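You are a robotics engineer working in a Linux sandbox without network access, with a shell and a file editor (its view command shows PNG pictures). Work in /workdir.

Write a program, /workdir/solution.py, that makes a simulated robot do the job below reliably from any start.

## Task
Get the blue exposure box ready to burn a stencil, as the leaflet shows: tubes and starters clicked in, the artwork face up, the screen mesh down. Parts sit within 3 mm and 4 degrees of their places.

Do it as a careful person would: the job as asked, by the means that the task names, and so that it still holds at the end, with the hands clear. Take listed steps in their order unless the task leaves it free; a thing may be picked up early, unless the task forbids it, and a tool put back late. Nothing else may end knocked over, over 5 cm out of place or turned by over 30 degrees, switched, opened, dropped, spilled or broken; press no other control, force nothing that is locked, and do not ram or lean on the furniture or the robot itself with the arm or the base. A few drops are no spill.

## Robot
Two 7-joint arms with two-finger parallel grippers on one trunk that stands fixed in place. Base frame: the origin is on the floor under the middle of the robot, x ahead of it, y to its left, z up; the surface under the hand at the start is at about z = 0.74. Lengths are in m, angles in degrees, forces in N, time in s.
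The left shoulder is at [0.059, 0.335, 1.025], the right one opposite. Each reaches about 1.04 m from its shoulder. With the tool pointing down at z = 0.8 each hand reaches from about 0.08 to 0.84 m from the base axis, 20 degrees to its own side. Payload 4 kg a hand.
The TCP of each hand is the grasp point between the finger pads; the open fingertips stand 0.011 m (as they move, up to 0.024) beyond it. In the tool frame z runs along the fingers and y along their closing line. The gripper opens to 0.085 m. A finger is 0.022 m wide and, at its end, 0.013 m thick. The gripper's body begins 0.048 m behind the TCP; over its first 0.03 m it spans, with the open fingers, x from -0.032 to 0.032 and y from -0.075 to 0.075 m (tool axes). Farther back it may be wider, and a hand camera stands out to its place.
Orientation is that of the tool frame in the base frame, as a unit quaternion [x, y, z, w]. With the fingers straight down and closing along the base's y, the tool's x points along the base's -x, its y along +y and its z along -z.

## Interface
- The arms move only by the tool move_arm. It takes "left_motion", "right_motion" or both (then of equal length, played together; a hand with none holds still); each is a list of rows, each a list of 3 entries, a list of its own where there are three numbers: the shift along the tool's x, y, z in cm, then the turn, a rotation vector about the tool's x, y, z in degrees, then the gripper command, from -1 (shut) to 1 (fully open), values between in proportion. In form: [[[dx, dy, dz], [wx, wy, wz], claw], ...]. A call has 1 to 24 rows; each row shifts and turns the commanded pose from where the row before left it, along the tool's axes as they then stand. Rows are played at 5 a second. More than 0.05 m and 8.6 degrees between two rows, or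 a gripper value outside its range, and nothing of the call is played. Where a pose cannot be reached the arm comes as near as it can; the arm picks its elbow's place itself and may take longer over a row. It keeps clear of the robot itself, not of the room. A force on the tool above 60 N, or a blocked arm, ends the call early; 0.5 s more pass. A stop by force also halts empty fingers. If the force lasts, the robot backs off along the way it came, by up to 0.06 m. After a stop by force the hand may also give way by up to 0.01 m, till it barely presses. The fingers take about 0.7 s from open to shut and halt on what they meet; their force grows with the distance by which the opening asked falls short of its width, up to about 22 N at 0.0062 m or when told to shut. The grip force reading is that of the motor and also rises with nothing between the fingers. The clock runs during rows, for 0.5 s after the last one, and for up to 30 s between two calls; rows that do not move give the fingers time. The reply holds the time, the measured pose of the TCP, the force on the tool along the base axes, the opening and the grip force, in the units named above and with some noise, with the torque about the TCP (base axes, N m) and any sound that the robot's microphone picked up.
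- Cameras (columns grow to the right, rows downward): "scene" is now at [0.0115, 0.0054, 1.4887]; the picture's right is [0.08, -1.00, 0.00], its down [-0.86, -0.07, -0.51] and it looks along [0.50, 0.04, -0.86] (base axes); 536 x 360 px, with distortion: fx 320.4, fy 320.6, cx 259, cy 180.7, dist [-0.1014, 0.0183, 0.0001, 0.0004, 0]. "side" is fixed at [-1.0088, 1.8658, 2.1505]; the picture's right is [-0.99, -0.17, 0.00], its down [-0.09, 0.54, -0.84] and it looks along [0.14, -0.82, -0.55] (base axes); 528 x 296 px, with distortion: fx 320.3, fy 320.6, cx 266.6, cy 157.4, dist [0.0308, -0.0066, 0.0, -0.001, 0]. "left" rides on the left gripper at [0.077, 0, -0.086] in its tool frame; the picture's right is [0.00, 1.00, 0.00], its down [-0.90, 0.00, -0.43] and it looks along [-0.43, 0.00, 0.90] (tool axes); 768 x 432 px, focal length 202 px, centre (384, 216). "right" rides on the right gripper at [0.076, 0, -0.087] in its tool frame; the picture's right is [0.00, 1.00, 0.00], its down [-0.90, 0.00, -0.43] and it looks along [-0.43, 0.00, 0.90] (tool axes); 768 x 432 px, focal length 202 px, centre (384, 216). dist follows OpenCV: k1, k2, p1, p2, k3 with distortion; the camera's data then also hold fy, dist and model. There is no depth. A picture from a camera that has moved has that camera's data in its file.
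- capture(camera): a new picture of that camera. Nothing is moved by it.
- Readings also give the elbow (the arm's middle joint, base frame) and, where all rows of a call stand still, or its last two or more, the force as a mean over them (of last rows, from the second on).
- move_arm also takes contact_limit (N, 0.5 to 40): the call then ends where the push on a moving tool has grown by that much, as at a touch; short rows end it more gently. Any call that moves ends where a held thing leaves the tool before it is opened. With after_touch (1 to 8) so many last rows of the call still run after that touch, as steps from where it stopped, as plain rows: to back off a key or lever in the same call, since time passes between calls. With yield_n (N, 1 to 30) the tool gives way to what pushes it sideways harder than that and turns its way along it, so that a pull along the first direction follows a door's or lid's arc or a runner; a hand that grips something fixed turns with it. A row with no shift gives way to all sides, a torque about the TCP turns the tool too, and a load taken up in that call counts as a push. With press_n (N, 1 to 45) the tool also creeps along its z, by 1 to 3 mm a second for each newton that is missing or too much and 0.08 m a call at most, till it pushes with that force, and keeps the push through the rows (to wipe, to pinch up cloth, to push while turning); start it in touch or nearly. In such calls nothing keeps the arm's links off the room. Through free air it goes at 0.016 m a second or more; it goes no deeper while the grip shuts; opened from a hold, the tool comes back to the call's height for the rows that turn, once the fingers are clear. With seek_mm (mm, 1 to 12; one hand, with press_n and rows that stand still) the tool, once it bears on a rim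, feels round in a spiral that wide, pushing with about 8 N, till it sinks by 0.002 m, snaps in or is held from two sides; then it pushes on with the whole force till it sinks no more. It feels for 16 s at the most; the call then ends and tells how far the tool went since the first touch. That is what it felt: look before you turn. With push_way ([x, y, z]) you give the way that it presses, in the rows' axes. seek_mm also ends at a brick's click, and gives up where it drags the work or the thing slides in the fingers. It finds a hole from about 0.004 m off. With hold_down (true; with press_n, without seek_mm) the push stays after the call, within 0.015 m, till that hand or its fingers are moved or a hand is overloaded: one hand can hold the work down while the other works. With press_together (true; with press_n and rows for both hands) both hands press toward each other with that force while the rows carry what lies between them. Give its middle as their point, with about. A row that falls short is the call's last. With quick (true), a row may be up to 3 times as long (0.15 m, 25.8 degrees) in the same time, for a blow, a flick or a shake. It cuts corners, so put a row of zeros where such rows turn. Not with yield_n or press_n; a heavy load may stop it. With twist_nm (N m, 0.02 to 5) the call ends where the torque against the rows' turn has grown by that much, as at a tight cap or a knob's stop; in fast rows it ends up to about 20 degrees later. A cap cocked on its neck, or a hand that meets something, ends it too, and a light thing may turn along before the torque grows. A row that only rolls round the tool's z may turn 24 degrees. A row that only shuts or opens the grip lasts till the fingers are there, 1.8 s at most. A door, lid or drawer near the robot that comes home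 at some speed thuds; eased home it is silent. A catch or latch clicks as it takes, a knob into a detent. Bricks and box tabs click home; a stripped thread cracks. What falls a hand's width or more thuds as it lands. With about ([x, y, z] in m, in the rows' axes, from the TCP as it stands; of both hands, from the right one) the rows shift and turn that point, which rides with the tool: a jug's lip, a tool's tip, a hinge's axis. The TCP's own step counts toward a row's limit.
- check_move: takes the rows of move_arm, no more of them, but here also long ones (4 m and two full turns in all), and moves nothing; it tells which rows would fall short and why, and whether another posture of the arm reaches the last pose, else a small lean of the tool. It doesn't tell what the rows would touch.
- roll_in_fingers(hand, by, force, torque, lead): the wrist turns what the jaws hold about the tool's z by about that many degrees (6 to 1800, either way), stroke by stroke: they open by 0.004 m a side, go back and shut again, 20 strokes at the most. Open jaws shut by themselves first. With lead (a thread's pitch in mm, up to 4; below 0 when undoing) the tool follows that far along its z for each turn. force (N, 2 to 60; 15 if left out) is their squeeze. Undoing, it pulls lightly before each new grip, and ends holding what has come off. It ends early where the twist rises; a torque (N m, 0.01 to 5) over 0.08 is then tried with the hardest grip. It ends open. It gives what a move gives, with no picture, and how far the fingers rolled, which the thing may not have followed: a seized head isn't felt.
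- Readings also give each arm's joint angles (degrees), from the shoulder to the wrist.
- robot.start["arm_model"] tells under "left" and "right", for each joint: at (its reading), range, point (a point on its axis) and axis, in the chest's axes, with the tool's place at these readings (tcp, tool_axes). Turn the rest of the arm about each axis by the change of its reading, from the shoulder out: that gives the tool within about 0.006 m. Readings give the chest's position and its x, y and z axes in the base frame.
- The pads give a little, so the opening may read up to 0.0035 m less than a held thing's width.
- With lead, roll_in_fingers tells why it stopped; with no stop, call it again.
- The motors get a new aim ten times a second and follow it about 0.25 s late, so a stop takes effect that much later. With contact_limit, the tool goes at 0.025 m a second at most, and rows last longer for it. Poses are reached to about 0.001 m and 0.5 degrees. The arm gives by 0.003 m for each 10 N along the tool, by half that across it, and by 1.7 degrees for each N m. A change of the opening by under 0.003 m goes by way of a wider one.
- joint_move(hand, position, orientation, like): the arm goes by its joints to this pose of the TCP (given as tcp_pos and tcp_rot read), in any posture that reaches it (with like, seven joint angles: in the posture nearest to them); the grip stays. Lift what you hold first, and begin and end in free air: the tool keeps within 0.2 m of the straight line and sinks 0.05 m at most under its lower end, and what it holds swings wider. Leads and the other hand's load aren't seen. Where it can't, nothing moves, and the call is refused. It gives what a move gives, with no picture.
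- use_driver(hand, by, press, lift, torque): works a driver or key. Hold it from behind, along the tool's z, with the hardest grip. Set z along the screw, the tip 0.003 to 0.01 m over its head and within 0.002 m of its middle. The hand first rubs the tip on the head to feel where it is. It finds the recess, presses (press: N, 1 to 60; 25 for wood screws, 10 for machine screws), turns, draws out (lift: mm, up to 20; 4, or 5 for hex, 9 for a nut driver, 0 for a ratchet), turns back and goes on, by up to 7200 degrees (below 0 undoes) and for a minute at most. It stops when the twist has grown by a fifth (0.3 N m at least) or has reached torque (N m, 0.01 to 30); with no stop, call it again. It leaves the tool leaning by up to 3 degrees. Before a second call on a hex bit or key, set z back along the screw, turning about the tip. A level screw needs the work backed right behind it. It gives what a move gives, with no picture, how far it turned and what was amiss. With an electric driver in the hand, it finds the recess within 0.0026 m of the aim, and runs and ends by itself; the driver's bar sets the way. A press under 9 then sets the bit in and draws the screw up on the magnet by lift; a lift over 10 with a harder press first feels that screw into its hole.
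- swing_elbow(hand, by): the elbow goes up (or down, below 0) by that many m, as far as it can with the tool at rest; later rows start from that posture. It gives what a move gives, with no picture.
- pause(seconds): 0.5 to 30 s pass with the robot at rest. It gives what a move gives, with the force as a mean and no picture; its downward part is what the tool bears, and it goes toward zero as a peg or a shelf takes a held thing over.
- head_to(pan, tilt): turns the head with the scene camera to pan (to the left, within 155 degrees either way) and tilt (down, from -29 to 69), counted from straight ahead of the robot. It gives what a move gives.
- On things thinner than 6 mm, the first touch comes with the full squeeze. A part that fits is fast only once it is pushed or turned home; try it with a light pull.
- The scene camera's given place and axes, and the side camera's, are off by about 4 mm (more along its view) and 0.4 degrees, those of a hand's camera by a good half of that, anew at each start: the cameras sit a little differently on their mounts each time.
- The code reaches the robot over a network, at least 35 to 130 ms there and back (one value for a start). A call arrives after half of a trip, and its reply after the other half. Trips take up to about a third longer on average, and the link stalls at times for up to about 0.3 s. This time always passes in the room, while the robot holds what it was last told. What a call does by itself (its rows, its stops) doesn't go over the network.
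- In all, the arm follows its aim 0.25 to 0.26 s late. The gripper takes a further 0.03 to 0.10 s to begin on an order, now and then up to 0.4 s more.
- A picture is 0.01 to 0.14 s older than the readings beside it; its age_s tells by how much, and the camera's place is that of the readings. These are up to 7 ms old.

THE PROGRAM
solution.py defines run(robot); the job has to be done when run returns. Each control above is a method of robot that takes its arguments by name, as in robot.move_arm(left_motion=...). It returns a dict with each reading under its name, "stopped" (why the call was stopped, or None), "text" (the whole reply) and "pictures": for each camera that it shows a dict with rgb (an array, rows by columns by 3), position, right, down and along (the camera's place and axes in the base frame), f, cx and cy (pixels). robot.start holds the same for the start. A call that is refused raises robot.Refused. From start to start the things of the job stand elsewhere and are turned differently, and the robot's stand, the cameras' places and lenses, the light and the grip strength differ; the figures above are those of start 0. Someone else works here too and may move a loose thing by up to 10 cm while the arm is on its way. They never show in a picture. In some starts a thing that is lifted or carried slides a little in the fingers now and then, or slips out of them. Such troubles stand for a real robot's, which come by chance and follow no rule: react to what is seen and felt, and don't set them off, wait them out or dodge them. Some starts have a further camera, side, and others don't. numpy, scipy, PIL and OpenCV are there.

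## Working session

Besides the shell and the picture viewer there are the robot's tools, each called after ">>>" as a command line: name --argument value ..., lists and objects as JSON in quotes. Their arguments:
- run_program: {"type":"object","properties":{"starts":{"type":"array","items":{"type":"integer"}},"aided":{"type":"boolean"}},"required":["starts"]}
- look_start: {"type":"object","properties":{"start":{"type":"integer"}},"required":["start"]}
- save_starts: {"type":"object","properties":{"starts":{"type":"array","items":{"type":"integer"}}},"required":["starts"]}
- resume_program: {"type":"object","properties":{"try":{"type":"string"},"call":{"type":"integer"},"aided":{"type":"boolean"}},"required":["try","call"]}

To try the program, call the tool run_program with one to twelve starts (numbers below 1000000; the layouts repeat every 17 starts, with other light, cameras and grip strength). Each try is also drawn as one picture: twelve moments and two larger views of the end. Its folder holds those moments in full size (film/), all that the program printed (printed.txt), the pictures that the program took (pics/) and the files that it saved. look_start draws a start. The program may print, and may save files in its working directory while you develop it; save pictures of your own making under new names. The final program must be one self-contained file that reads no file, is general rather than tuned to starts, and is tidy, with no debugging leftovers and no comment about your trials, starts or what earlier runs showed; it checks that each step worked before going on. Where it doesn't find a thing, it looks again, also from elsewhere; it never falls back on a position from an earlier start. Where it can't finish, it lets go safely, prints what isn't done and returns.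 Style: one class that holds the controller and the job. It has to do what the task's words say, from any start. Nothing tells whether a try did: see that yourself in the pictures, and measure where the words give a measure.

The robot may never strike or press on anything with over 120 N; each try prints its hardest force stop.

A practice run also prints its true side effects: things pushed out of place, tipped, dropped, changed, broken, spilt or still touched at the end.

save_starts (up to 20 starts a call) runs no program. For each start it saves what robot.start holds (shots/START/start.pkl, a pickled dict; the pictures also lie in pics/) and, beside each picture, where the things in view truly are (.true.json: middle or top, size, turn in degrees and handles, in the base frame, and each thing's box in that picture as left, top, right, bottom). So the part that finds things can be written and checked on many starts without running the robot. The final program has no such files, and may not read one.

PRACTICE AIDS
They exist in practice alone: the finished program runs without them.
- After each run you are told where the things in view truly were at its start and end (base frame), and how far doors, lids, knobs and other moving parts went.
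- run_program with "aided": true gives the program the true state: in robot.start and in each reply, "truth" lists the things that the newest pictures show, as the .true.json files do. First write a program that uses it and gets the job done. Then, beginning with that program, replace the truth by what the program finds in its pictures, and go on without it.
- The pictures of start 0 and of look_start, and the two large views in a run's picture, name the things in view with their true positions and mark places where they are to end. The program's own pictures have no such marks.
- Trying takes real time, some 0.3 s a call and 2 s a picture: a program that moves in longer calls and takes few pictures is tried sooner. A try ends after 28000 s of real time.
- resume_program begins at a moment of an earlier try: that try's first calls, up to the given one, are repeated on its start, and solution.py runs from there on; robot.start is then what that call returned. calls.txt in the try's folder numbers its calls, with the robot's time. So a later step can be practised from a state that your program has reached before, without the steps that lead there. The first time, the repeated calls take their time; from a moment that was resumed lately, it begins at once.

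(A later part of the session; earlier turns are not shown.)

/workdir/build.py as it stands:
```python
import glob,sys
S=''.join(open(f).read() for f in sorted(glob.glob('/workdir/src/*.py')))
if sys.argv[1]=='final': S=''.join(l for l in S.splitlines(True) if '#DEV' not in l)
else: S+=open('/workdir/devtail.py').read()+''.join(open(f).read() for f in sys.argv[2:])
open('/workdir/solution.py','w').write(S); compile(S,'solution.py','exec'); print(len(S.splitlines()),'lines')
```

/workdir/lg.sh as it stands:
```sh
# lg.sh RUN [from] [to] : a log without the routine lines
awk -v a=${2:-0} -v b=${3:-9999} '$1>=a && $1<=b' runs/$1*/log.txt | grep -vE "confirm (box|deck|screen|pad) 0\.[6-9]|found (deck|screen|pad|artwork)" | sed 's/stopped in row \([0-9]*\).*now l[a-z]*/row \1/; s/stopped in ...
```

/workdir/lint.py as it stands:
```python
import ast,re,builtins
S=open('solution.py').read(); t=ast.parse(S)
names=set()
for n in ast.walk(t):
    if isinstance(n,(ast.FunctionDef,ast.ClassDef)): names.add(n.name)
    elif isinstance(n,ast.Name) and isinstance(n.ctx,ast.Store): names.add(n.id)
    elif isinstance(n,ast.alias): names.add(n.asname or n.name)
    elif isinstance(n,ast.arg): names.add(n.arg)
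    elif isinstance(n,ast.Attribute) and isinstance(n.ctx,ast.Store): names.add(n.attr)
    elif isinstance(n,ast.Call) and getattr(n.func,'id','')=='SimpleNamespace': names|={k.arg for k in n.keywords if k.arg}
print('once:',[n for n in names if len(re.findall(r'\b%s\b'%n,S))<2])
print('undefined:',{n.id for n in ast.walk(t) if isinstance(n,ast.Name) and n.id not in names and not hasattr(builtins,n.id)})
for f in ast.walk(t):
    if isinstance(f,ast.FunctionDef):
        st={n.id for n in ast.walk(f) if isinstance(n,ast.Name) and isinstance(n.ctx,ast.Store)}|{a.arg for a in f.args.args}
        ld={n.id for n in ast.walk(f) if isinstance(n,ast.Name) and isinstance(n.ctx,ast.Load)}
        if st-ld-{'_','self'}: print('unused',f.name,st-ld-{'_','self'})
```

>>> run_program --starts '[86,87,88,89,90,91]' --aided true

```text
start 86: the program ran to its end; ended at 1626 s after 773 calls; force stops 0; side effects: ex starter0 on the floor; picture: runs/029_start86/film.png
truly, at the start (base frame, m): exposure box middle [0.506, 0.072, 0.771], turned 165.0 degrees; window deck middle [0.632, 0.376, 0.773], turned 100.0 degrees; artwork plate middle [0.464, 0.387, 0.761], turned -85.0 degrees; coated screen middle [0.65, -0.21, 0.768], turned -87.0 degrees; pressure pad middle [0.516, -0.178, 0.775], turned -87.0 degrees; ring weight middle [0.547, 0.582, 0.75], turned 26.0 degrees; ring weight middle [0.42, 0.249, 0.757], turned -169.0 degrees; lamp tube middle [0.392, -0.315, 0.756], turned 92.0 degrees; lamp tube middle [0.517, -0.384, 0.753], turned 61.0 degrees; lamp starter middle [0.473, -0.276, 0.766], turned 139.0 degrees; lamp starter middle [0.627, -0.337, 0.766], turned -152.0 degrees; lamp board middle [0.553, -0.216, 0.75], turned -87.0 degrees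; deck board middle [0.564, 0.395, 0.749], turned -85.0 degrees
truly, at the end (base frame, m): exposure box middle [0.506, 0.072, 0.771], turned 165.0 degrees; window deck middle [0.632, 0.376, 0.773], turned 100.0 degrees; artwork plate middle [0.464, 0.387, 0.761], turned -85.0 degrees; coated screen middle [0.65, -0.21, 0.768], turned -87.0 degrees; pressure pad middle [0.516, -0.178, 0.775], turned -87.0 degrees; ring weight middle [0.547, 0.582, 0.75], turned 26.0 degrees; ring weight middle [0.42, 0.249, 0.757], turned -169.0 degrees; lamp tube middle [0.494, 0.028, 0.774], turned 165.0 degrees; lamp tube middle [0.505, 0.069, 0.774], turned -16.0 degrees; lamp starter middle [0.452, 0.063, 0.011], turned 130.0 degrees; lamp starter middle [0.562, 0.105, 0.773], turned 18.0 degrees; deck board middle [0.564, 0.395, 0.749], turned -85.0 degrees; lamp board middle [0.553, -0.216, 0.75], turned -87.0 degrees; green t-shirt middle [0.598, 0.738, 0.766]
Not done: starter, deck, artwork, screen, pad, weight, weight (no starter was found).

start 87: the program ran to its end; ended at 858 s after 426 calls; force stops 0; side effects: none; picture: runs/029_start87/film.png
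truly, at the start (base frame, m): exposure box middle [0.576, 0.113, 0.771], turned -56.0 degrees; window deck middle [0.718, 0.434, 0.77], turned -6.0 degrees; artwork plate middle [0.462, 0.41, 0.761], turned -90.0 degrees; coated screen middle [0.727, -0.28, 0.767], turned -33.0 degrees; pressure pad middle [0.524, -0.195, 0.775], turned -81.0 degrees; ring weight middle [0.444, 0.595, 0.75], turned -25.0 degrees; ring weight middle [0.393, 0.198, 0.75], turned -171.0 degrees; lamp tube middle [0.562, -0.036, 0.748], turned 10.0 degrees; lamp tube middle [0.48, -0.339, 0.756], turned -79.0 degrees; lamp starter middle [0.412, -0.23, 0.766], turned 101.0 degrees; lamp starter middle [0.412, 0.061, 0.758], turned 80.0 degrees; lamp board middle [0.565, -0.229, 0.75], turned -81.0 degrees; deck board middle [0.562, 0.41, 0.749], turned -90.0 degrees
truly, at the end (base frame, m): exposure box middle [0.576, 0.113, 0.771], turned -56.0 degrees; window deck middle [0.718, 0.434, 0.77], turned -6.0 degrees; artwork plate middle [0.462, 0.41, 0.761], turned -90.0 degrees; coated screen middle [0.727, -0.28, 0.767], turned -33.0 degrees; pressure pad middle [0.524, -0.195, 0.775], turned -81.0 degrees; ring weight middle [0.444, 0.595, 0.75], turned -25.0 degrees; ring weight middle [0.393, 0.198, 0.75], turned -171.0 degrees; lamp tube middle [0.579, 0.115, 0.774], turned -56.0 degrees; lamp tube middle [0.614, 0.138, 0.774], turned 124.0 degrees; lamp starter middle [0.512, 0.124, 0.773], turned 120.0 degrees; lamp starter middle [0.563, 0.05, 0.773], turned 135.0 degrees; leaflet middle [0.875, 0.109, 0.873], turned -87.0 degrees; deck board middle [0.562, 0.41, 0.749], turned -90.0 degrees; lamp board middle [0.565, -0.229, 0.75], turned -81.0 degrees; green t-shirt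 middle [0.598, 0.737, 0.766]
starters in

start 88: the program ran to its end; ended at 1609 s after 762 calls; force stops 0; side effects: none; picture: runs/029_start88/film.png
truly, at the start (base frame, m): exposure box middle [0.391, 0.131, 0.771], turned 105.0 degrees; window deck middle [0.571, 0.471, 0.773], turned 126.0 degrees; artwork plate middle [0.383, 0.406, 0.761], turned -89.0 degrees; coated screen middle [0.667, -0.227, 0.764], turned 179.0 degrees; pressure pad middle [0.446, -0.174, 0.775], turned -91.0 degrees; ring weight middle [0.376, 0.53, 0.758], turned -53.0 degrees; ring weight middle [0.621, 0.282, 0.758], turned -124.0 degrees; lamp tube middle [0.327, -0.171, 0.76], turned -91.0 degrees; lamp tube middle [0.413, -0.382, 0.748], turned -9.0 degrees; lamp starter middle [0.377, -0.056, 0.758], turned -139.0 degrees; lamp starter middle [0.532, 0.065, 0.758], turned 142.0 degrees; lamp board middle [0.48, -0.215, 0.75], turned -91.0 degrees; deck board middle [0.483, 0.407, 0.749], turned -89.0 degrees; leaflet middle [0.798, 0.099, 0.873], turned -96.0 degrees
truly, at the end (base frame, m): exposure box middle [0.391, 0.131, 0.771], turned 105.0 degrees; window deck middle [0.571, 0.471, 0.773], turned 126.0 degrees; artwork plate middle [0.383, 0.406, 0.761], turned -89.0 degrees; coated screen middle [0.667, -0.227, 0.764], turned 179.0 degrees; pressure pad middle [0.446, -0.174, 0.775], turned -91.0 degrees; ring weight middle [0.376, 0.53, 0.758], turned -53.0 degrees; ring weight middle [0.621, 0.282, 0.758], turned -124.0 degrees; lamp tube middle [0.346, 0.119, 0.774], turned -75.0 degrees; lamp tube middle [0.387, 0.13, 0.774], turned 105.0 degrees; lamp starter middle [0.424, 0.187, 0.773], turned 148.0 degrees; lamp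 starter middle [0.447, 0.1, 0.774], turned 97.0 degrees; deck board middle [0.483, 0.407, 0.749], turned -89.0 degrees; leaflet middle [0.798, 0.099, 0.873], turned -96.0 degrees; green t-shirt middle [0.498, 0.737, 0.766]
starters in

start 89: the program ran to its end; ended at 1489 s after 741 calls; force stops 0; side effects: none; picture: runs/029_start89/film.png
truly, at the start (base frame, m): exposure box middle [0.591, 0.051, 0.771], turned 58.0 degrees; window deck middle [0.631, 0.376, 0.773], turned -165.0 degrees; artwork plate middle [0.463, 0.352, 0.761], turned -89.0 degrees; coated screen middle [0.663, -0.28, 0.768], turned -90.0 degrees; pressure pad middle [0.531, -0.276, 0.775], turned 92.0 degrees; ring weight middle [0.386, 0.48, 0.756], turned 114.0 degrees; ring weight middle [0.614, 0.534, 0.75], turned -18.0 degrees; lamp tube middle [0.365, -0.145, 0.748], turned -87.0 degrees; lamp tube middle [0.547, -0.102, 0.748], turned 180.0 degrees; lamp starter middle [0.616, -0.409, 0.766], turned 54.0 degrees; lamp starter middle [0.398, -0.268, 0.766], turned 161.0 degrees; deck board middle [0.563, 0.353, 0.749], turned -89.0 degrees; lamp board middle [0.566, -0.28, 0.75], turned -90.0 degrees
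truly, at the end (base frame, m): exposure box middle [0.591, 0.052, 0.771], turned 58.0 degrees; window deck middle [0.631, 0.376, 0.773], turned -165.0 degrees; artwork plate middle [0.463, 0.352, 0.761], turned -89.0 degrees; coated screen middle [0.663, -0.28, 0.768], turned -90.0 degrees; pressure pad middle [0.531, -0.276, 0.775], turned 92.0 degrees; ring weight middle [0.386, 0.48, 0.756], turned 114.0 degrees; ring weight middle [0.614, 0.534, 0.75], turned -18.0 degrees; lamp tube middle [0.552, 0.076, 0.774], turned -122.0 degrees; lamp tube middle [0.588, 0.053, 0.775], turned -122.0 degrees; lamp starter middle [0.607, -0.011, 0.773], turned 21.0 degrees; lamp starter middle [0.423, -0.089, 0.751], turned 44.0 degrees; lamp board middle [0.566, -0.28, 0.75], turned -90.0 degrees; deck board middle [0.563, 0.353, 0.749], turned -89.0 degrees; green t-shirt middle [0.598, 0.688, 0.766]
Not done: starter, deck, artwork, screen, pad, weight, weight (the starter isn't where it was).

start 90: the program ran to its end; ended at 673 s after 360 calls; force stops 0; side effects: none; picture: runs/029_start90/film.png
truly, at the start (base frame, m): exposure box middle [0.46, 0.06, 0.771], turned -101.0 degrees; window deck middle [0.46, 0.357, 0.773], turned -89.0 degrees; artwork plate middle [0.332, 0.355, 0.761], turned -90.0 degrees; coated screen middle [0.474, -0.413, 0.76], turned -132.0 degrees; pressure pad middle [0.399, -0.219, 0.775], turned -87.0 degrees; ring weight middle [0.264, 0.381, 0.758], turned -17.0 degrees; ring weight middle [0.408, 0.518, 0.75], turned 139.0 degrees; lamp tube middle [0.303, -0.159, 0.758], turned 82.0 degrees; lamp tube middle [0.517, -0.091, 0.748], turned 172.0 degrees; lamp starter middle [0.296, -0.315, 0.766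], turned 2.0 degrees; lamp starter middle [0.279, -0.442, 0.758], turned 173.0 degrees; lamp board middle [0.436, -0.257, 0.75], turned -87.0 degrees; deck board middle [0.432, 0.354, 0.749], turned -90.0 degrees; leaflet middle [0.77, 0.067, 0.873], turned -93.0 degrees
truly, at the end (base frame, m): exposure box middle [0.46, 0.06, 0.771], turned -101.0 degrees; window deck middle [0.46, 0.357, 0.773], turned -89.0 degrees; artwork plate middle [0.332, 0.355, 0.761], turned -90.0 degrees; coated screen middle [0.474, -0.413, 0.76], turned -132.0 degrees; pressure pad middle [0.399, -0.219, 0.775], turned -87.0 degrees; ring weight middle [0.264, 0.381, 0.758], turned -17.0 degrees; ring weight middle [0.408, 0.518, 0.75], turned 139.0 degrees; lamp tube middle [0.505, 0.052, 0.774], turned 79.0 degrees; lamp tube middle [0.464, 0.06, 0.774], turned 79.0 degrees; lamp starter middle [0.423, 0.113, 0.773], turned 7.0 degrees; lamp starter middle [0.406, 0.025, 0.773], turned 157.0 degrees; lamp board middle [0.436, -0.257, 0.75], turned -87.0 degrees; deck board middle [0.432, 0.354, 0.749], turned -90.0 degrees; green t-shirt middle [0.448, 0.687, 0.766]; leaflet middle [0.77, 0.067, 0.873], turned -93.0 degrees
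starters in

start 91: the program ran to its end; ended at 1292 s after 580 calls; force stops 0; side effects: none; picture: runs/029_start91/film.png
truly, at the start (base frame, m): exposure box middle [0.534, 0.028, 0.771], turned 121.0 degrees; window deck middle [0.543, 0.409, 0.773], turned 70.0 degrees; artwork plate middle [0.369, 0.371, 0.761], turned -91.0 degrees; coated screen middle [0.583, -0.304, 0.767], turned 80.0 degrees; pressure pad middle [0.438, -0.219, 0.775], turned -89.0 degrees; ring weight middle [0.339, 0.108, 0.75], turned -82.0 degrees; ring weight middle [0.361, 0.179, 0.75], turned 72.0 degrees; lamp tube middle [0.336, -0.378, 0.756], turned -149.0 degrees; lamp tube middle [0.437, -0.377, 0.756], turned 99.0 degrees; lamp starter middle [0.578, -0.172, 0.766], turned 5.0 degrees; lamp starter middle [0.633, -0.174, 0.766], turned -19.0 degrees; lamp board middle [0.474, -0.258, 0.75], turned -89.0 degrees; deck board middle [0.469, 0.369, 0.749], turned -91.0 degrees; leaflet middle [0.786, 0.022, 0.873], turned -91.0 degrees
truly, at the end (base frame, m): exposure box middle [0.534, 0.028, 0.771], turned 121.0 degrees; window deck middle [0.543, 0.409, 0.773], turned 70.0 degrees; artwork plate middle [0.369, 0.371, 0.761], turned -91.0 degrees; coated screen middle [0.583, -0.304, 0.767], turned 80.0 degrees; pressure pad middle [0.438, -0.219, 0.775], turned -89.0 degrees; ring weight middle [0.339, 0.108, 0.75], turned -82.0 degrees; ring weight middle [0.361, 0.179, 0.75], turned 72.0 degrees; lamp tube middle [0.531, 0.026, 0.774], turned -59.0 degrees; lamp tube middle [0.495, 0.004, 0.774], turned -59.0 degrees; lamp starter middle [0.597, 0.013, 0.773], turned 104.0 degrees; lamp starter middle [0.593, -0.011, 0.765],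 turned -105.0 degrees; deck board middle [0.469, 0.369, 0.749], turned -91.0 degrees; green t-shirt middle [0.498, 0.688, 0.766]; lamp board middle [0.474, -0.258, 0.75], turned -89.0 degrees
Not done: starter, deck, artwork, screen, pad, weight, weight (the starter couldn't be gripped).
```

```bash
cd /workdir; for s in 86 87 88 89 90 91; do echo == $s; grep -E "DROPPED|SETBACK|REFUSED|found starter|plan starter|ASIDE|CHECK sta|stroke|OBST|END|reach|leant" runs/029_start$s/log.txt | awk '$1>100' | cut -c1-130 | sed 's/plan starter/ps/; s/found starter/fs/' | awk '{k=$2$3; if(k=="ps"p && 0) next; print}' | head -48; done
```

```text
== 86
152 ps right 2.0 [0.   0.   0.02] gc 0.0 tilt 1 roll -98
158 ps right 5.0 [0.   0.   0.02] gc 0.0 tilt 0 roll 89
171 DROPPED starter
173 SETBACK the starter slipped out of the fingers
184 fs 0.76 [ 0.46 -0.03  0.75] up 0.04 e(0.3 -1.6 0.4)
184 ps right 5.2 [0.   0.   0.03] gc 1.0 tilt 2 roll -97
190 ps right 8.2 [0.   0.   0.03] gc 1.0 tilt 0 roll -85
220 CHECK starter 0.9 mm 0.0 deg [-0.3 -0.4 -0.8] [-0.3 -0.4] True
220 PLAN ASIDE starter right 29.7 [-0.02  0.    0.  ] gc 0.0 tilt 22 roll -120
226 PLAN ASIDE starter right 32.1 [-0.02  0.    0.  ] gc 0.0 tilt 18 roll -121
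234 ps left 16.6 [-0.01  0.    0.03] gc 3.2 tilt 58 roll -95
234 ASIDE [ 0.39 -0.14  0.76] 1.1 30
235 DROPPED starter
237 SETBACK the starter slipped out of the fingers
251 fs 0.73 [ 0.54 -0.04  0.75] up 0.02 e(0.4 -1.1 -0.9)
251 PLAN ASIDE starter left 30.9 [-0.02  0.01  0.  ] gc 2.2 tilt 9 roll 108
264 PLAN ASIDE starter left 34.7 [-0.02  0.01  0.  ] gc 2.2 tilt 10 roll 107
272 ASIDE [ 0.39 -0.05  0.76] 0.6 30
280 PLAN ASIDE starter right 31.0 [-0.02  0.    0.  ] gc 0.0 tilt 6 roll 118
292 PLAN ASIDE starter right 33.9 [-0.02  0.    0.  ] gc 0.0 tilt 10 roll 118
300 ps left 22.0 [-0.01  0.    0.03] gc 3.2 tilt 61 roll 64
300 ASIDE [ 0.39 -0.14  0.76] 0.5 30
308 ps left 21.7 [-0.01  0.    0.02] gc 2.2 tilt 61 roll 64
326 SETBACK the starter isn't where it was
345 fs 0.59 [ 0.41 -0.21  0.76] up 0.05 e(-0.5 0.5 0.5)
345 PLAN ASIDE starter right 34.8 [-0.02 -0.01  0.  ] gc 2.2 tilt 6 roll -97
358 PLAN ASIDE starter right 37.7 [-0.02 -0.01  0.  ] gc 2.2 tilt 3 roll -96
367 ps left 23.2 [-0.01  0.    0.03] gc 3.2 tilt 59 roll 64
367 ASIDE [ 0.39 -0.09  0.76] 0.2 30
376 ps left 23.9 [-0.01  0.    0.03] gc 3.2 tilt 59 roll 64
389 SETBACK the starter isn't where it was
405 fs 0.65 [ 0.38 -0.01  0.75] up 0.06 e(-0.5 0.2 0.9)
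405 PLAN ASIDE starter left 40.2 [-0.02  0.    0.  ] gc 0.0 tilt 15 roll -51
412 PLAN ASIDE starter left 43.8 [-0.02  0.    0.  ] gc 0.0 tilt 11 roll -51
414 SETBACK the starter isn't where it was
427 fs 0.85 [ 0.42 -0.05  0.75] up 0.05 e(-0.3 0.9 0.6)
427 PLAN ASIDE starter right 36.8 [-0.02  0.   -0.01] gc 0.8 tilt 9 roll -81
443 PLAN ASIDE starter right 39.7 [-0.02  0.   -0.  ] gc 0.4 tilt 14 roll -80
451 ps right 28.2 [-0.01  0.    0.03] gc 3.2 tilt 61 roll 72
451 ASIDE [ 0.38 -0.09  0.76] 0.7 30
460 ps right 28.9 [-0.01  0.    0.03] gc 3.2 tilt 61 roll 71
466 SETBACK the starter isn't where it was
575 SETBACK no starter was found
674 SETBACK no starter was found
770 SETBACK no starter was found
773 END real 2852 s, sim 1626.3 elbows (0.4215, 131) (0.4114, 484)
== 87
161 ps left 0.9 [0.   0.   0.02] gc 0.0 tilt 1 roll 4
166 ps left 3.9 [0.   0.   0.02] gc 0.0 tilt 0 roll -4
178 DROPPED starter
180 SETBACK the starter slipped out of the fingers
192 fs 0.78 [0.54 0.12 0.77] up 0.01 e(-0.4 0.4 -0.9)
192 PLAN ASIDE starter right 65.4 [-0.02  0.01  0.  ] gc 2.2 tilt 5 roll -42
192 stroke left 7.7 [-1.   -0.03  0.  ] 0.014 tilt 0 roll 26
198 stroke left 6.7 [-1.   -0.04  0.  ] 0.014 tilt 0 roll 27
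205 PLAN ASIDE starter right 36.1 [-0.02  0.    0.  ] gc 0.0 tilt 6 roll -42
215 PLAN ASIDE starter right 38.9 [-0.02  0.   -0.01] gc 1.1 tilt 12 roll -152
223 ASIDE [ 0.39 -0.01  0.76] 0.4 30
229 PLAN ASIDE starter left 29.5 [-0.02  0.    0.  ] gc 0.0 tilt 5 roll 88
240 PLAN ASIDE starter left 32.5 [-0.02  0.    0.  ] gc 0.0 tilt 4 roll 88
248 ASIDE [ 0.39 -0.01  0.76] 0.1 30
253 PLAN ASIDE starter right 31.7 [-0.02 -0.01  0.  ] gc 2.2 tilt 3 roll -62
266 PLAN ASIDE starter right 34.7 [-0.02 -0.01  0.  ] gc 2.2 tilt 0 roll -63
274 ASIDE [ 0.39 -0.01  0.76] 0.0 30
279 PLAN ASIDE starter left 32.9 [-0.02  0.    0.  ] gc 0.0 tilt 2 roll -63
291 PLAN ASIDE starter left 35.9 [-0.02  0.    0.  ] gc 0.0 tilt 5 roll -63
299 ASIDE [ 0.39 -0.01  0.76] 0.1 30
304 SETBACK the starter couldn't be gripped
317 fs 0.77 [ 0.39 -0.01  0.75] up -0.11 e(-0.0 -0.2 0.6)
317 ps right 8.6 [0.   0.   0.03] gc 1.0 tilt 0 roll 73
326 ps right 11.6 [0.   0.   0.03] gc 1.0 tilt 0 roll 6
356 CHECK starter 0.5 mm 0.0 deg [ 0.3  0.1 -0.3] [0.3 0.1] True
356 PLAN ASIDE starter right 26.6 [-0.02  0.    0.  ] gc 0.0 tilt 7 roll -93
361 PLAN ASIDE starter right 29.5 [-0.02  0.    0.  ] gc 0.0 tilt 5 roll -92
370 ps left 17.3 [-0.01  0.    0.03] gc 3.2 tilt 62 roll 92
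370 ASIDE [0.39 0.03 0.76] 0.0 30
372 DROPPED starter
374 SETBACK the starter slipped out of the fingers
385 fs 0.80 [ 0.38 -0.05  0.75] up 0.04 e(-0.4 -1.7 -0.0)
385 ps right 24.9 [-0.01  0.    0.03] gc 3.2 tilt 58 roll -104
391 ps right 29.3 [-0.01  0.    0.03] gc 3.2 tilt 61 roll -104
426 CHECK starter 0.5 mm 0.0 deg [ 0.3  0.  -0.3] [0.3 0. ] True
426 END real 1388 s, sim 857.7 elbows (0.3585, 34) (0.4384, 7)
== 88
156 ps left 0.9 [0.   0.   0.02] gc 0.0 tilt 2 roll 39
167 ps left 3.9 [0.   0.   0.02] gc 0.0 tilt 0 roll 38
180 DROPPED starter
182 SETBACK the starter slipped out of the fingers
194 fs 0.88 [0.43 0.12 0.77] up 1.00 e(0.1 -0.4 1.1)
194 ps right 3.5 [0.   0.   0.03] gc 1.0 tilt 1 roll -43
205 ps right 6.5 [0.   0.   0.03] gc 1.0 tilt 0 roll -30
234 CHECK starter 1.0 mm 2.6 deg [ 0.   0.7 -0.8] [0.  0.7] True
234 ps left 1.2 [0.   0.   0.02] gc 0.0 tilt 0 roll -31
245 ps left 4.2 [0.   0.   0.02] gc 0.0 tilt 0 roll -68
255 DROPPED starter
257 SETBACK the starter slipped out of the fingers
268 fs 0.82 [0.41 0.11 0.77] up 0.03 e(-0.2 -0.2 -0.1)
268 stroke left 30.0 [ 1.   -0.06  0.  ] 0.002 tilt 0 roll -63
275 stroke left 20.5 [ 1.   -0.04  0.  ] 0.002 tilt 0 roll -61
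282 SETBACK the starter couldn't be gripped
294 fs 0.82 [0.41 0.11 0.77] up 0.02 e(-0.1 -0.1 0.7)
294 stroke left 21.4 [ 1.   -0.04  0.  ] 0.002 tilt 0 roll -62
301 stroke left 17.3 [ 1.   -0.05  0.  ] 0.002 tilt 0 roll -62
309 SETBACK the starter couldn't be gripped
319 fs 0.82 [0.41 0.11 0.77] up 0.02 e(-0.1 -0.4 0.3)
319 stroke left 22.9 [ 1.   -0.05  0.  ] 0.002 tilt 0 roll -62
327 stroke left 27.8 [ 1.   -0.04  0.  ] 0.002 tilt 0 roll -62
334 SETBACK the starter couldn't be gripped
344 fs 0.82 [0.41 0.11 0.77] up 0.02 e(0.2 0.1 -0.1)
344 stroke left 39.4 [ 1.   -0.04  0.  ] 0.002 tilt 0 roll -61
355 stroke left 30.2 [ 1.   -0.03  0.  ] 0.002 tilt 0 roll -61
362 PLAN ASIDE starter right 91.1 [-0.02 -0.01  0.  ] gc 2.2 tilt 18 roll -53
372 PLAN ASIDE starter right 81.4 [-0.02 -0.01  0.  ] gc 2.2 tilt 19 roll -52
380 ps left 18.1 [-0.01  0.    0.03] gc 3.2 tilt 61 roll -91
380 ASIDE [0.57 0.03 0.76] 0.9 30
386 ps left 17.8 [-0.01  0.    0.02] gc 2.2 tilt 61 roll -95
396 ps left 22.1 [-0.01  0.    0.03] gc 3.2 tilt 62 roll -95
446 ASIDE [0.57 0.03 0.75] 100.0 0
453 SETBACK the starter went in wrong end first and didn't click
468 fs 0.76 [0.57 0.03 0.75] up -0.03 e(-0.5 -0.1 1.0)
468 PLAN ASIDE starter right 29.7 [-0.02  0.    0.  ] gc 0.0 tilt 3 roll 112
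479 PLAN ASIDE starter right 32.7 [-0.02  0.    0.  ] gc 0.0 tilt 1 roll 112
488 ps left 24.2 [-0.01  0.    0.03] gc 3.2 tilt 61 roll -60
488 ASIDE [0.57 0.03 0.76] 0.0 30
496 ps left 25.0 [-0.01  0.    0.03] gc 3.2 tilt 61 roll -60
506 PLAN ASIDE starter right 34.1 [-0.02  0.    0.  ] gc 0.0 tilt 6 roll -128
517 PLAN ASIDE starter right 37.0 [-0.02  0.    0.  ] gc 0.0 tilt 6 roll -128
525 ASIDE [ 0.42 -0.02  0.76] 0.1 30
534 PLAN ASIDE starter right 36.6 [-0.02  0.   -0.  ] gc 0.4 tilt 10 roll 76
539 PLAN ASIDE starter right 39.6 [-0.02  0.   -0.  ] gc 0.4 tilt 11 roll 75
547 ASIDE [ 0.52 -0.02  0.76] 0.4 30
554 PLAN ASIDE starter left 36.7 [-0.02  0.    0.01] gc 0.8 tilt 3 roll 5
== 89
160 ps right 0.9 [0.   0.   0.02] gc 0.0 tilt 1 roll 76
166 ps right 3.9 [0.   0.   0.02] gc 0.0 tilt 0 roll 68
176 DROPPED starter
178 SETBACK the starter slipped out of the fingers
189 fs 0.74 [ 0.61 -0.34  0.8 ] up 1.00 e(-1.3 -1.0 -0.8)
189 ps right 4.1 [0.   0.   0.03] gc 1.0 tilt 1 roll 24
195 ps right 7.1 [0.   0.   0.03] gc 1.0 tilt 0 roll -26
224 CHECK starter 0.6 mm 0.0 deg [-0.5  0.3 -0.2] [-0.5  0.3] True
224 ps right 2.9 [0.01 0.   0.02] gc 0.6 tilt 14 roll 95
235 ps right 6.0 [0.01 0.   0.02] gc 0.6 tilt 15 roll 80
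245 DROPPED starter
247 SETBACK the starter slipped out of the fingers
259 fs 0.66 [ 0.5  -0.14  0.76] up 0.86 e(-0.2 3.0 5.0)
259 ps right 6.4 [0.01 0.   0.03] gc 1.6 tilt 15 roll -105
264 SETBACK the starter isn't where it was
280 fs 0.61 [ 0.5  -0.14  0.76] up 0.87 e(-0.3 3.0 6.4)
280 ps left 8.1 [0.01 0.   0.03] gc 3.2 tilt 1 roll -43
293 SETBACK the starter isn't where it was
410 SETBACK no starter was found
447 fs 0.61 [ 0.5  -0.14  0.76] up 0.88 e(-1.0 3.3 4.3)
447 ps right 9.3 [0.01 0.   0.03] gc 1.6 tilt 14 roll -107
454 SETBACK the starter isn't where it was
467 fs 0.62 [ 0.5  -0.14  0.76] up 0.86 e(-0.3 3.0 5.7)
467 ps left 11.1 [0.01 0.   0.03] gc 3.2 tilt 0 roll -41
479 SETBACK the starter isn't where it was
591 SETBACK no starter was found
658 fs 0.67 [ 0.5  -0.14  0.76] up -0.40 e(-1.2 -0.4 -0.5)
658 PLAN ASIDE starter left 35.5 [-0.02  0.   -0.  ] gc 0.4 tilt 12 roll -44
667 PLAN ASIDE starter left 38.6 [-0.02  0.   -0.  ] gc 0.4 tilt 13 roll -47
675 ASIDE [0.36 0.02 0.76] 0.5 30
682 PLAN ASIDE starter left 37.0 [-0.02  0.    0.  ] gc 0.0 tilt 25 roll 11
688 PLAN ASIDE starter left 39.5 [-0.02  0.    0.  ] gc 0.0 tilt 21 roll 21
697 PLAN ASIDE starter left 40.1 [-0.02  0.    0.  ] gc 0.0 tilt 22 roll -69
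703 PLAN ASIDE starter left 42.0 [-0.02  0.    0.  ] gc 0.0 tilt 7 roll -67
711 ps right 28.3 [-0.01  0.    0.03] gc 3.2 tilt 62 roll -72
711 ASIDE [ 0.36 -0.03  0.76] 0.0 30
717 ps right 28.4 [-0.01  0.    0.03] gc 3.2 tilt 62 roll -72
736 SETBACK the starter isn't where it was
741 END real 2609 s, sim 1488.6 elbows (0.4239, 165) (0.4342, 312)
== 90
163 ps right 3.6 [-0.01  0.    0.02] gc 0.6 tilt 15 roll -41
172 ps right 6.6 [-0.01  0.    0.02] gc 0.6 tilt 15 roll -43
182 DROPPED starter
184 SETBACK the starter slipped out of the fingers
197 fs 0.80 [ 0.37 -0.08  0.75] up 0.02 e(-1.1 -0.4 0.2)
197 ps right 7.0 [-0.01  0.    0.03] gc 1.6 tilt 15 roll -43
205 ps right 10.0 [-0.01  0.    0.03] gc 1.6 tilt 15 roll -43
233 CHECK starter 0.6 mm 0.0 deg [ 0.4 -0.3 -0.3] [ 0.4 -0.3] True
233 PLAN ASIDE starter right 26.4 [-0.02  0.    0.  ] gc 0.0 tilt 1 roll 36
239 PLAN ASIDE starter right 29.5 [-0.02  0.    0.  ] gc 0.0 tilt 3 roll 37
247 ASIDE [ 0.26 -0.01  0.76] 0.0 30
252 PLAN ASIDE starter left 26.9 [-0.02  0.    0.  ] gc 0.0 tilt 2 roll 76
264 PLAN ASIDE starter left 29.9 [-0.02  0.    0.  ] gc 0.0 tilt 3 roll 76
272 ASIDE [ 0.26 -0.01  0.76] 0.0 30
273 DROPPED starter
275 SETBACK the starter slipped out of the fingers
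291 fs 0.80 [ 0.3  -0.03  0.75] up 0.06 e(-0.0 0.3 0.7)
291 ps right 18.2 [-0.01  0.    0.03] gc 3.2 tilt 57 roll -92
312 ps right 22.9 [-0.01  0.    0.03] gc 3.2 tilt 60 roll -88
360 CHECK starter 0.8 mm 0.0 deg [ 0.5 -0.5  0.3] [ 0.5 -0.5] True
360 END real 1139 s, sim 673.2 elbows (0.4311, 179) (0.4064, 1)
== 91
150 ps right 0.9 [0.   0.   0.02] gc 0.0 tilt 1 roll 30
155 ps right 3.9 [0.   0.   0.02] gc 0.0 tilt 0 roll 30
165 DROPPED starter
167 SETBACK the starter slipped out of the fingers
178 fs 0.67 [ 0.59 -0.01  0.77] up -0.03 e(-1.5 1.1 0.7)
178 stroke right 6.2 [0.26 0.96 0.  ] 0.017 tilt 0 roll 44
185 stroke right 17.2 [0.26 0.96 0.  ] 0.017 tilt 0 roll 44
192 PLAN ASIDE starter left 84.1 [-0.02  0.    0.  ] gc 1.1 tilt 10 roll 17
192 stroke left 6.7 [-0.26 -0.96  0.  ] 0.017 tilt 0 roll -74
201 SETBACK the starter isn't where it was
211 fs 0.70 [ 0.59 -0.01  0.77] up 0.03 e(-0.5 -0.3 0.7)
211 stroke right 7.4 [0.16 0.99 0.  ] 0.017 tilt 0 roll 50
222 stroke right 7.7 [0.14 0.99 0.  ] 0.017 tilt 0 roll 51
229 PLAN ASIDE starter left 63.2 [-0.02  0.    0.  ] gc 1.1 tilt 13 roll 25
229 stroke left 7.1 [-0.14 -0.99  0.  ] 0.017 tilt 0 roll -67
241 SETBACK the starter isn't where it was
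251 fs 0.74 [ 0.59 -0.01  0.77] up 0.04 e(0.3 -0.3 0.9)
251 PLAN ASIDE starter left 96.5 [-0.02  0.   -0.  ] gc 1.1 tilt 16 roll 19
251 stroke right 7.7 [0.26 0.97 0.  ] 0.014 tilt 0 roll 44
262 stroke right 7.8 [0.25 0.97 0.  ] 0.014 tilt 0 roll 44
269 PLAN ASIDE starter left 88.9 [-0.02  0.    0.  ] gc 1.1 tilt 13 roll 19
269 stroke left 7.8 [-0.25 -0.97  0.  ] 0.017 tilt 0 roll -74
278 SETBACK the starter isn't where it was
323 fs 0.71 [ 0.58 -0.17  0.76] up 1.00 e(-1.1 -0.0 -2.3)
354 fs 0.78 [ 0.58 -0.17  0.77] up 1.00 e(-1.4 1.1 -0.7)
386 fs 0.72 [ 0.58 -0.17  0.77] up 1.00 e(-1.4 0.9 -0.8)
386 ps right 4.1 [0.   0.   0.03] gc 1.0 tilt 1 roll 68
391 ps right 7.1 [0.   0.   0.03] gc 1.0 tilt 0 roll -93
424 CHECK starter 0.7 mm 0.0 deg [-0.3 -0.2 -0.6] [-0.3 -0.2] True
424 SETBACK no starter was found
494 fs 0.75 [ 0.59 -0.01  0.77] up 0.04 e(-0.9 0.0 1.2)
494 SETBACK the starter couldn't be gripped
505 fs 0.70 [ 0.59 -0.01  0.77] up 0.01 e(-1.6 0.6 1.2)
505 SETBACK the starter couldn't be gripped
521 fs 0.70 [ 0.59 -0.01  0.77] up 0.05 e(-1.3 0.7 0.6)
521 SETBACK the starter couldn't be gripped
533 fs 0.70 [ 0.59 -0.01  0.77] up 0.02 e(-1.3 0.9 0.1)
533 SETBACK the starter couldn't be gripped
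545 fs 0.74 [ 0.59 -0.01  0.77] up 0.01 e(-1.5 0.5 0.3)
545 SETBACK the starter couldn't be gripped
558 fs 0.73 [ 0.59 -0.01  0.77] up -0.01 e(-1.3 0.7 0.7)
558 SETBACK the starter couldn't be gripped
572 fs 0.73 [ 0.59 -0.01  0.76] up 0.01 e(-1.4 0.6 -0.9)
572 SETBACK the starter couldn't be gripped
580 END real 2170 s, sim 1292.0 elbows (0.3943, 1) (0.4142, 296)
```

```bash
cd /workdir && for d in runs/01[1-6]* runs/023* runs/028*; do [ -f $d/log.txt ] && echo -n "$(basename $d | sed 's/_start/:/') L$(grep -c LOST $d/log.txt) M$(grep -c MOVED $d/log.txt) W$(grep -c "isn't where" $d/log.txt); "; done; echo; grep -B3 -A2 LOST runs/01[1-6]*/log.txt runs/023*/log.txt runs/028*/log.txt | cut -c1-170 | head -60; W=150 sh lg.sh 029_start86 300 326;  W=150 sh lg.sh 029_start86 367 389; W=150 sh lg.sh 029_start86 451 466; W=150 sh lg.sh 029_start89 711 736;  W=150 sh lg.sh 029_start88 488 506
```

```text
012:34 L0 M0 W0; 012:37 L0 M0 W0; 013:34 L0 M0 W0; 013:35 L0 M0 W0; 013:36 L0 M0 W0; 013:37 L0 M0 W0; 013:38 L0 M0 W1; 013:39 L0 M0 W1; 014:41 L0 M0 W1; 014:49 L0 M0 W2; 014:50 L0 M0 W0; 015:51 L0 M2 W1; 015:52 L0 M1 W0; 015:53 L0 M1 W0; 015:54 L0 M3 W0; 015:55 L0 M2 W0; 015:56 L0 M8 W0; 016:57 L0 M2 W0; 016:58 L2 M1 W1; 016:59 L0 M1 W0; 016:60 L1 M2 W0; 016:61 L1 M1 W0; 016:62 L0 M3 W0; 023:63 L0 M3 W0; 023:64 L0 M1 W0; 023:65 L0 M1 W0; 023:66 L0 M0 W0; 023:67 L0 M2 W1; 023:68 L0 M0 W0; 028:75 L0 M5 W0; 028:81 L0 M3 W4; 028:82 L0 M3 W0; 028:83 L0 M0 W0; 028:84 L0 M6 W0; 028:85 L0 M1 W0; 
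runs/016_start58/log.txt-368  at grip False [-0.1 0.1 -0.2|1.0 -0.4 -0.3]
runs/016_start58/log.txt-369  gap 38.8
runs/016_start58/log.txt-371     > {} heard: thud / stopped in row 13 (left hand): the held thing left the tool; the commanded pose is now the measured one F [-0.9, -0.8,
runs/016_start58/log.txt:371 LOST at [0.48 0.35 0.91] gap 0.0
runs/016_start58/log.txt-371 SETBACK the weight slipped out of the fingers
runs/016_start58/log.txt-378 found weight 0.92 [0.45 0.49 0.76] up 1.00 e(0.7 0.7 0.6)
--
runs/016_start58/log.txt-388  at grip False [-0.2 -0.1 0.1|0.4 -0.1 1.2]
runs/016_start58/log.txt-390  gap 41.5
runs/016_start58/log.txt-392     > {} stopped in row 15 (left hand): the held thing left the tool; the commanded pose is now the measured one F [-0.3, -3.7, 0.0]
runs/016_start58/log.txt:392 LOST at [0.51 0.26 0.92] gap 0.0
runs/016_start58/log.txt-392 SETBACK the weight slipped out of the fingers
runs/016_start58/log.txt-399 found weight 0.77 [0.47 0.38 0.77] up 0.91 e(0.6 0.2 2.3)
--
runs/016_start60/log.txt-191  at grip False [-0.0 0.2 -0.0|0.2 0.6 0.5]
runs/016_start60/log.txt-192  gap 38.9
runs/016_start60/log.txt-194     > {} stopped in row 17 (left hand): the held thing left the tool; the commanded pose is now the measured one F [0.3, -0.6, -0.2]
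runs/016_start60/log.txt:194 LOST at [0.5  0.16 0.85] gap 0.0
runs/016_start60/log.txt-194 SETBACK the deck slipped out of the fingers
runs/016_start60/log.txt-201 found deck 0.82 [0.61 0.19 0.79] up 0.96 e(0.6 0.8 0.0)
--
runs/016_start61/log.txt-276  in seat 18.6 mm 0.2 deg h 18.6
runs/016_start61/log.txt-279   held 0.69 [0.0 0.0 0.3|-0.2 -0.1 -0.0] | 0.70 0.71  99 true-prior(0.7 -0.4 1.2) tilt 29
runs/016_start61/log.txt-280     > {} stopped in row 7 (left hand): the held thing left the tool; the commanded pose is now the measured one F [-2.4, -3.0, -1.2]
runs/016_start61/log.txt:280 LOST at [ 0.47 -0.01  0.9 ] gap 0.1
runs/016_start61/log.txt-280 SETBACK the tube slipped out of the fingers
runs/016_start61/log.txt-313 stack box 0.78 e(-0.7 0.5 -0.1)
300 plan starter left 22.0 [-0.01  0.    0.03] gc 3.2 tilt 61 roll 64
300 ASIDE [ 0.39 -0.14  0.76] 0.5 30
303    swing [ 71  39  47 116 -28  40   9] [ 57  34  26 116  -7  35 -12]
305     > {'cl': 4} row 8 F [0.2, -0.1, 0.7]
308 plan starter left 21.7 [-0.01  0.    0.02] gc 2.2 tilt 61 roll 64
314    swing [34  9 38 98 -4 73 47] [34  9 38 98 -4 73 47]
316    swing [ 21  15  41  92 -10  77  77] [ 21  15  41  92 -10  77  77]
318    swing [ 18  16  41  90 -11  78  82] [-8 14  6 89 -2 77 73]
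326  confirm starter 0.10 270 [6.2 -3.4 -1.5|16.2 3.9 -6.5] e(-10.3 69.0 -4.3)
326 SETBACK the starter isn't where it was
367 plan starter left 23.2 [-0.01  0.    0.03] gc 3.2 tilt 59 roll 64
367 ASIDE [ 0.39 -0.09  0.76] 0.2 30
373     > {'cl': 4} row 14 F [-0.4, -1.1, 0.2]
376 plan starter left 23.9 [-0.01  0.    0.03] gc 3.2 tilt 59 roll 64
389  confirm starter 0.12 270 [8.7 -1.6 2.5|4.4 10.6 -3.0] e(3.2 -56.4 3.4)
389 SETBACK the starter isn't where it was
451 plan starter right 28.2 [-0.01  0.    0.03] gc 3.2 tilt 61 roll 72
451 ASIDE [ 0.38 -0.09  0.76] 0.7 30
457     > {'cl': 4} row 14 F [0.0, -0.1, 0.5]
459     > {} heard: thud, thud F [0.9, -0.2, -0.1]
460 plan starter right 28.9 [-0.01  0.    0.03] gc 3.2 tilt 61 roll 71
466  confirm starter 0.13 248 [5.6 0.2 0.0|-5.7 3.3 21.4] e(-6.6 -66.8 13.8)
466 SETBACK the starter isn't where it was
711 plan starter right 28.3 [-0.01  0.    0.03] gc 3.2 tilt 62 roll -72
711 ASIDE [ 0.36 -0.03  0.76] 0.0 30
714     > {'cl': 4} row 18 F [-0.5, -0.4, 0.6]
717 plan starter right 28.4 [-0.01  0.    0.03] gc 3.2 tilt 62 roll -72
722    swing [  7  18  39  88 -12  78  78] [-10  16  15  87  -4  77  71]
736  confirm starter 0.06 277 [-7.1 11.1 -1.4|-0.2 -2.6 -6.4] e(9.1 -32.6 0.5)
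736 SETBACK the starter isn't where it was
488 plan starter left 24.2 [-0.01  0.    0.03] gc 3.2 tilt 61 roll -60
488 ASIDE [0.57 0.03 0.76] 0.0 30
496 plan starter left 25.0 [-0.01  0.    0.03] gc 3.2 tilt 61 roll -60
506  confirm starter 0.78 269 [0.1 1.7 -1.4|0.4 -0.5 -0.3] e(-0.7 -0.7 -0.1)
506 PLAN ASIDE starter right 34.1 [-0.02  0.    0.  ] gc 0.0 tilt 6 roll -128
```

```bash
cd /workdir && python build.py final && python lint.py; cp solution.py final_030.py
```

```text
1671 lines
once: []
undefined: {'error'}
```

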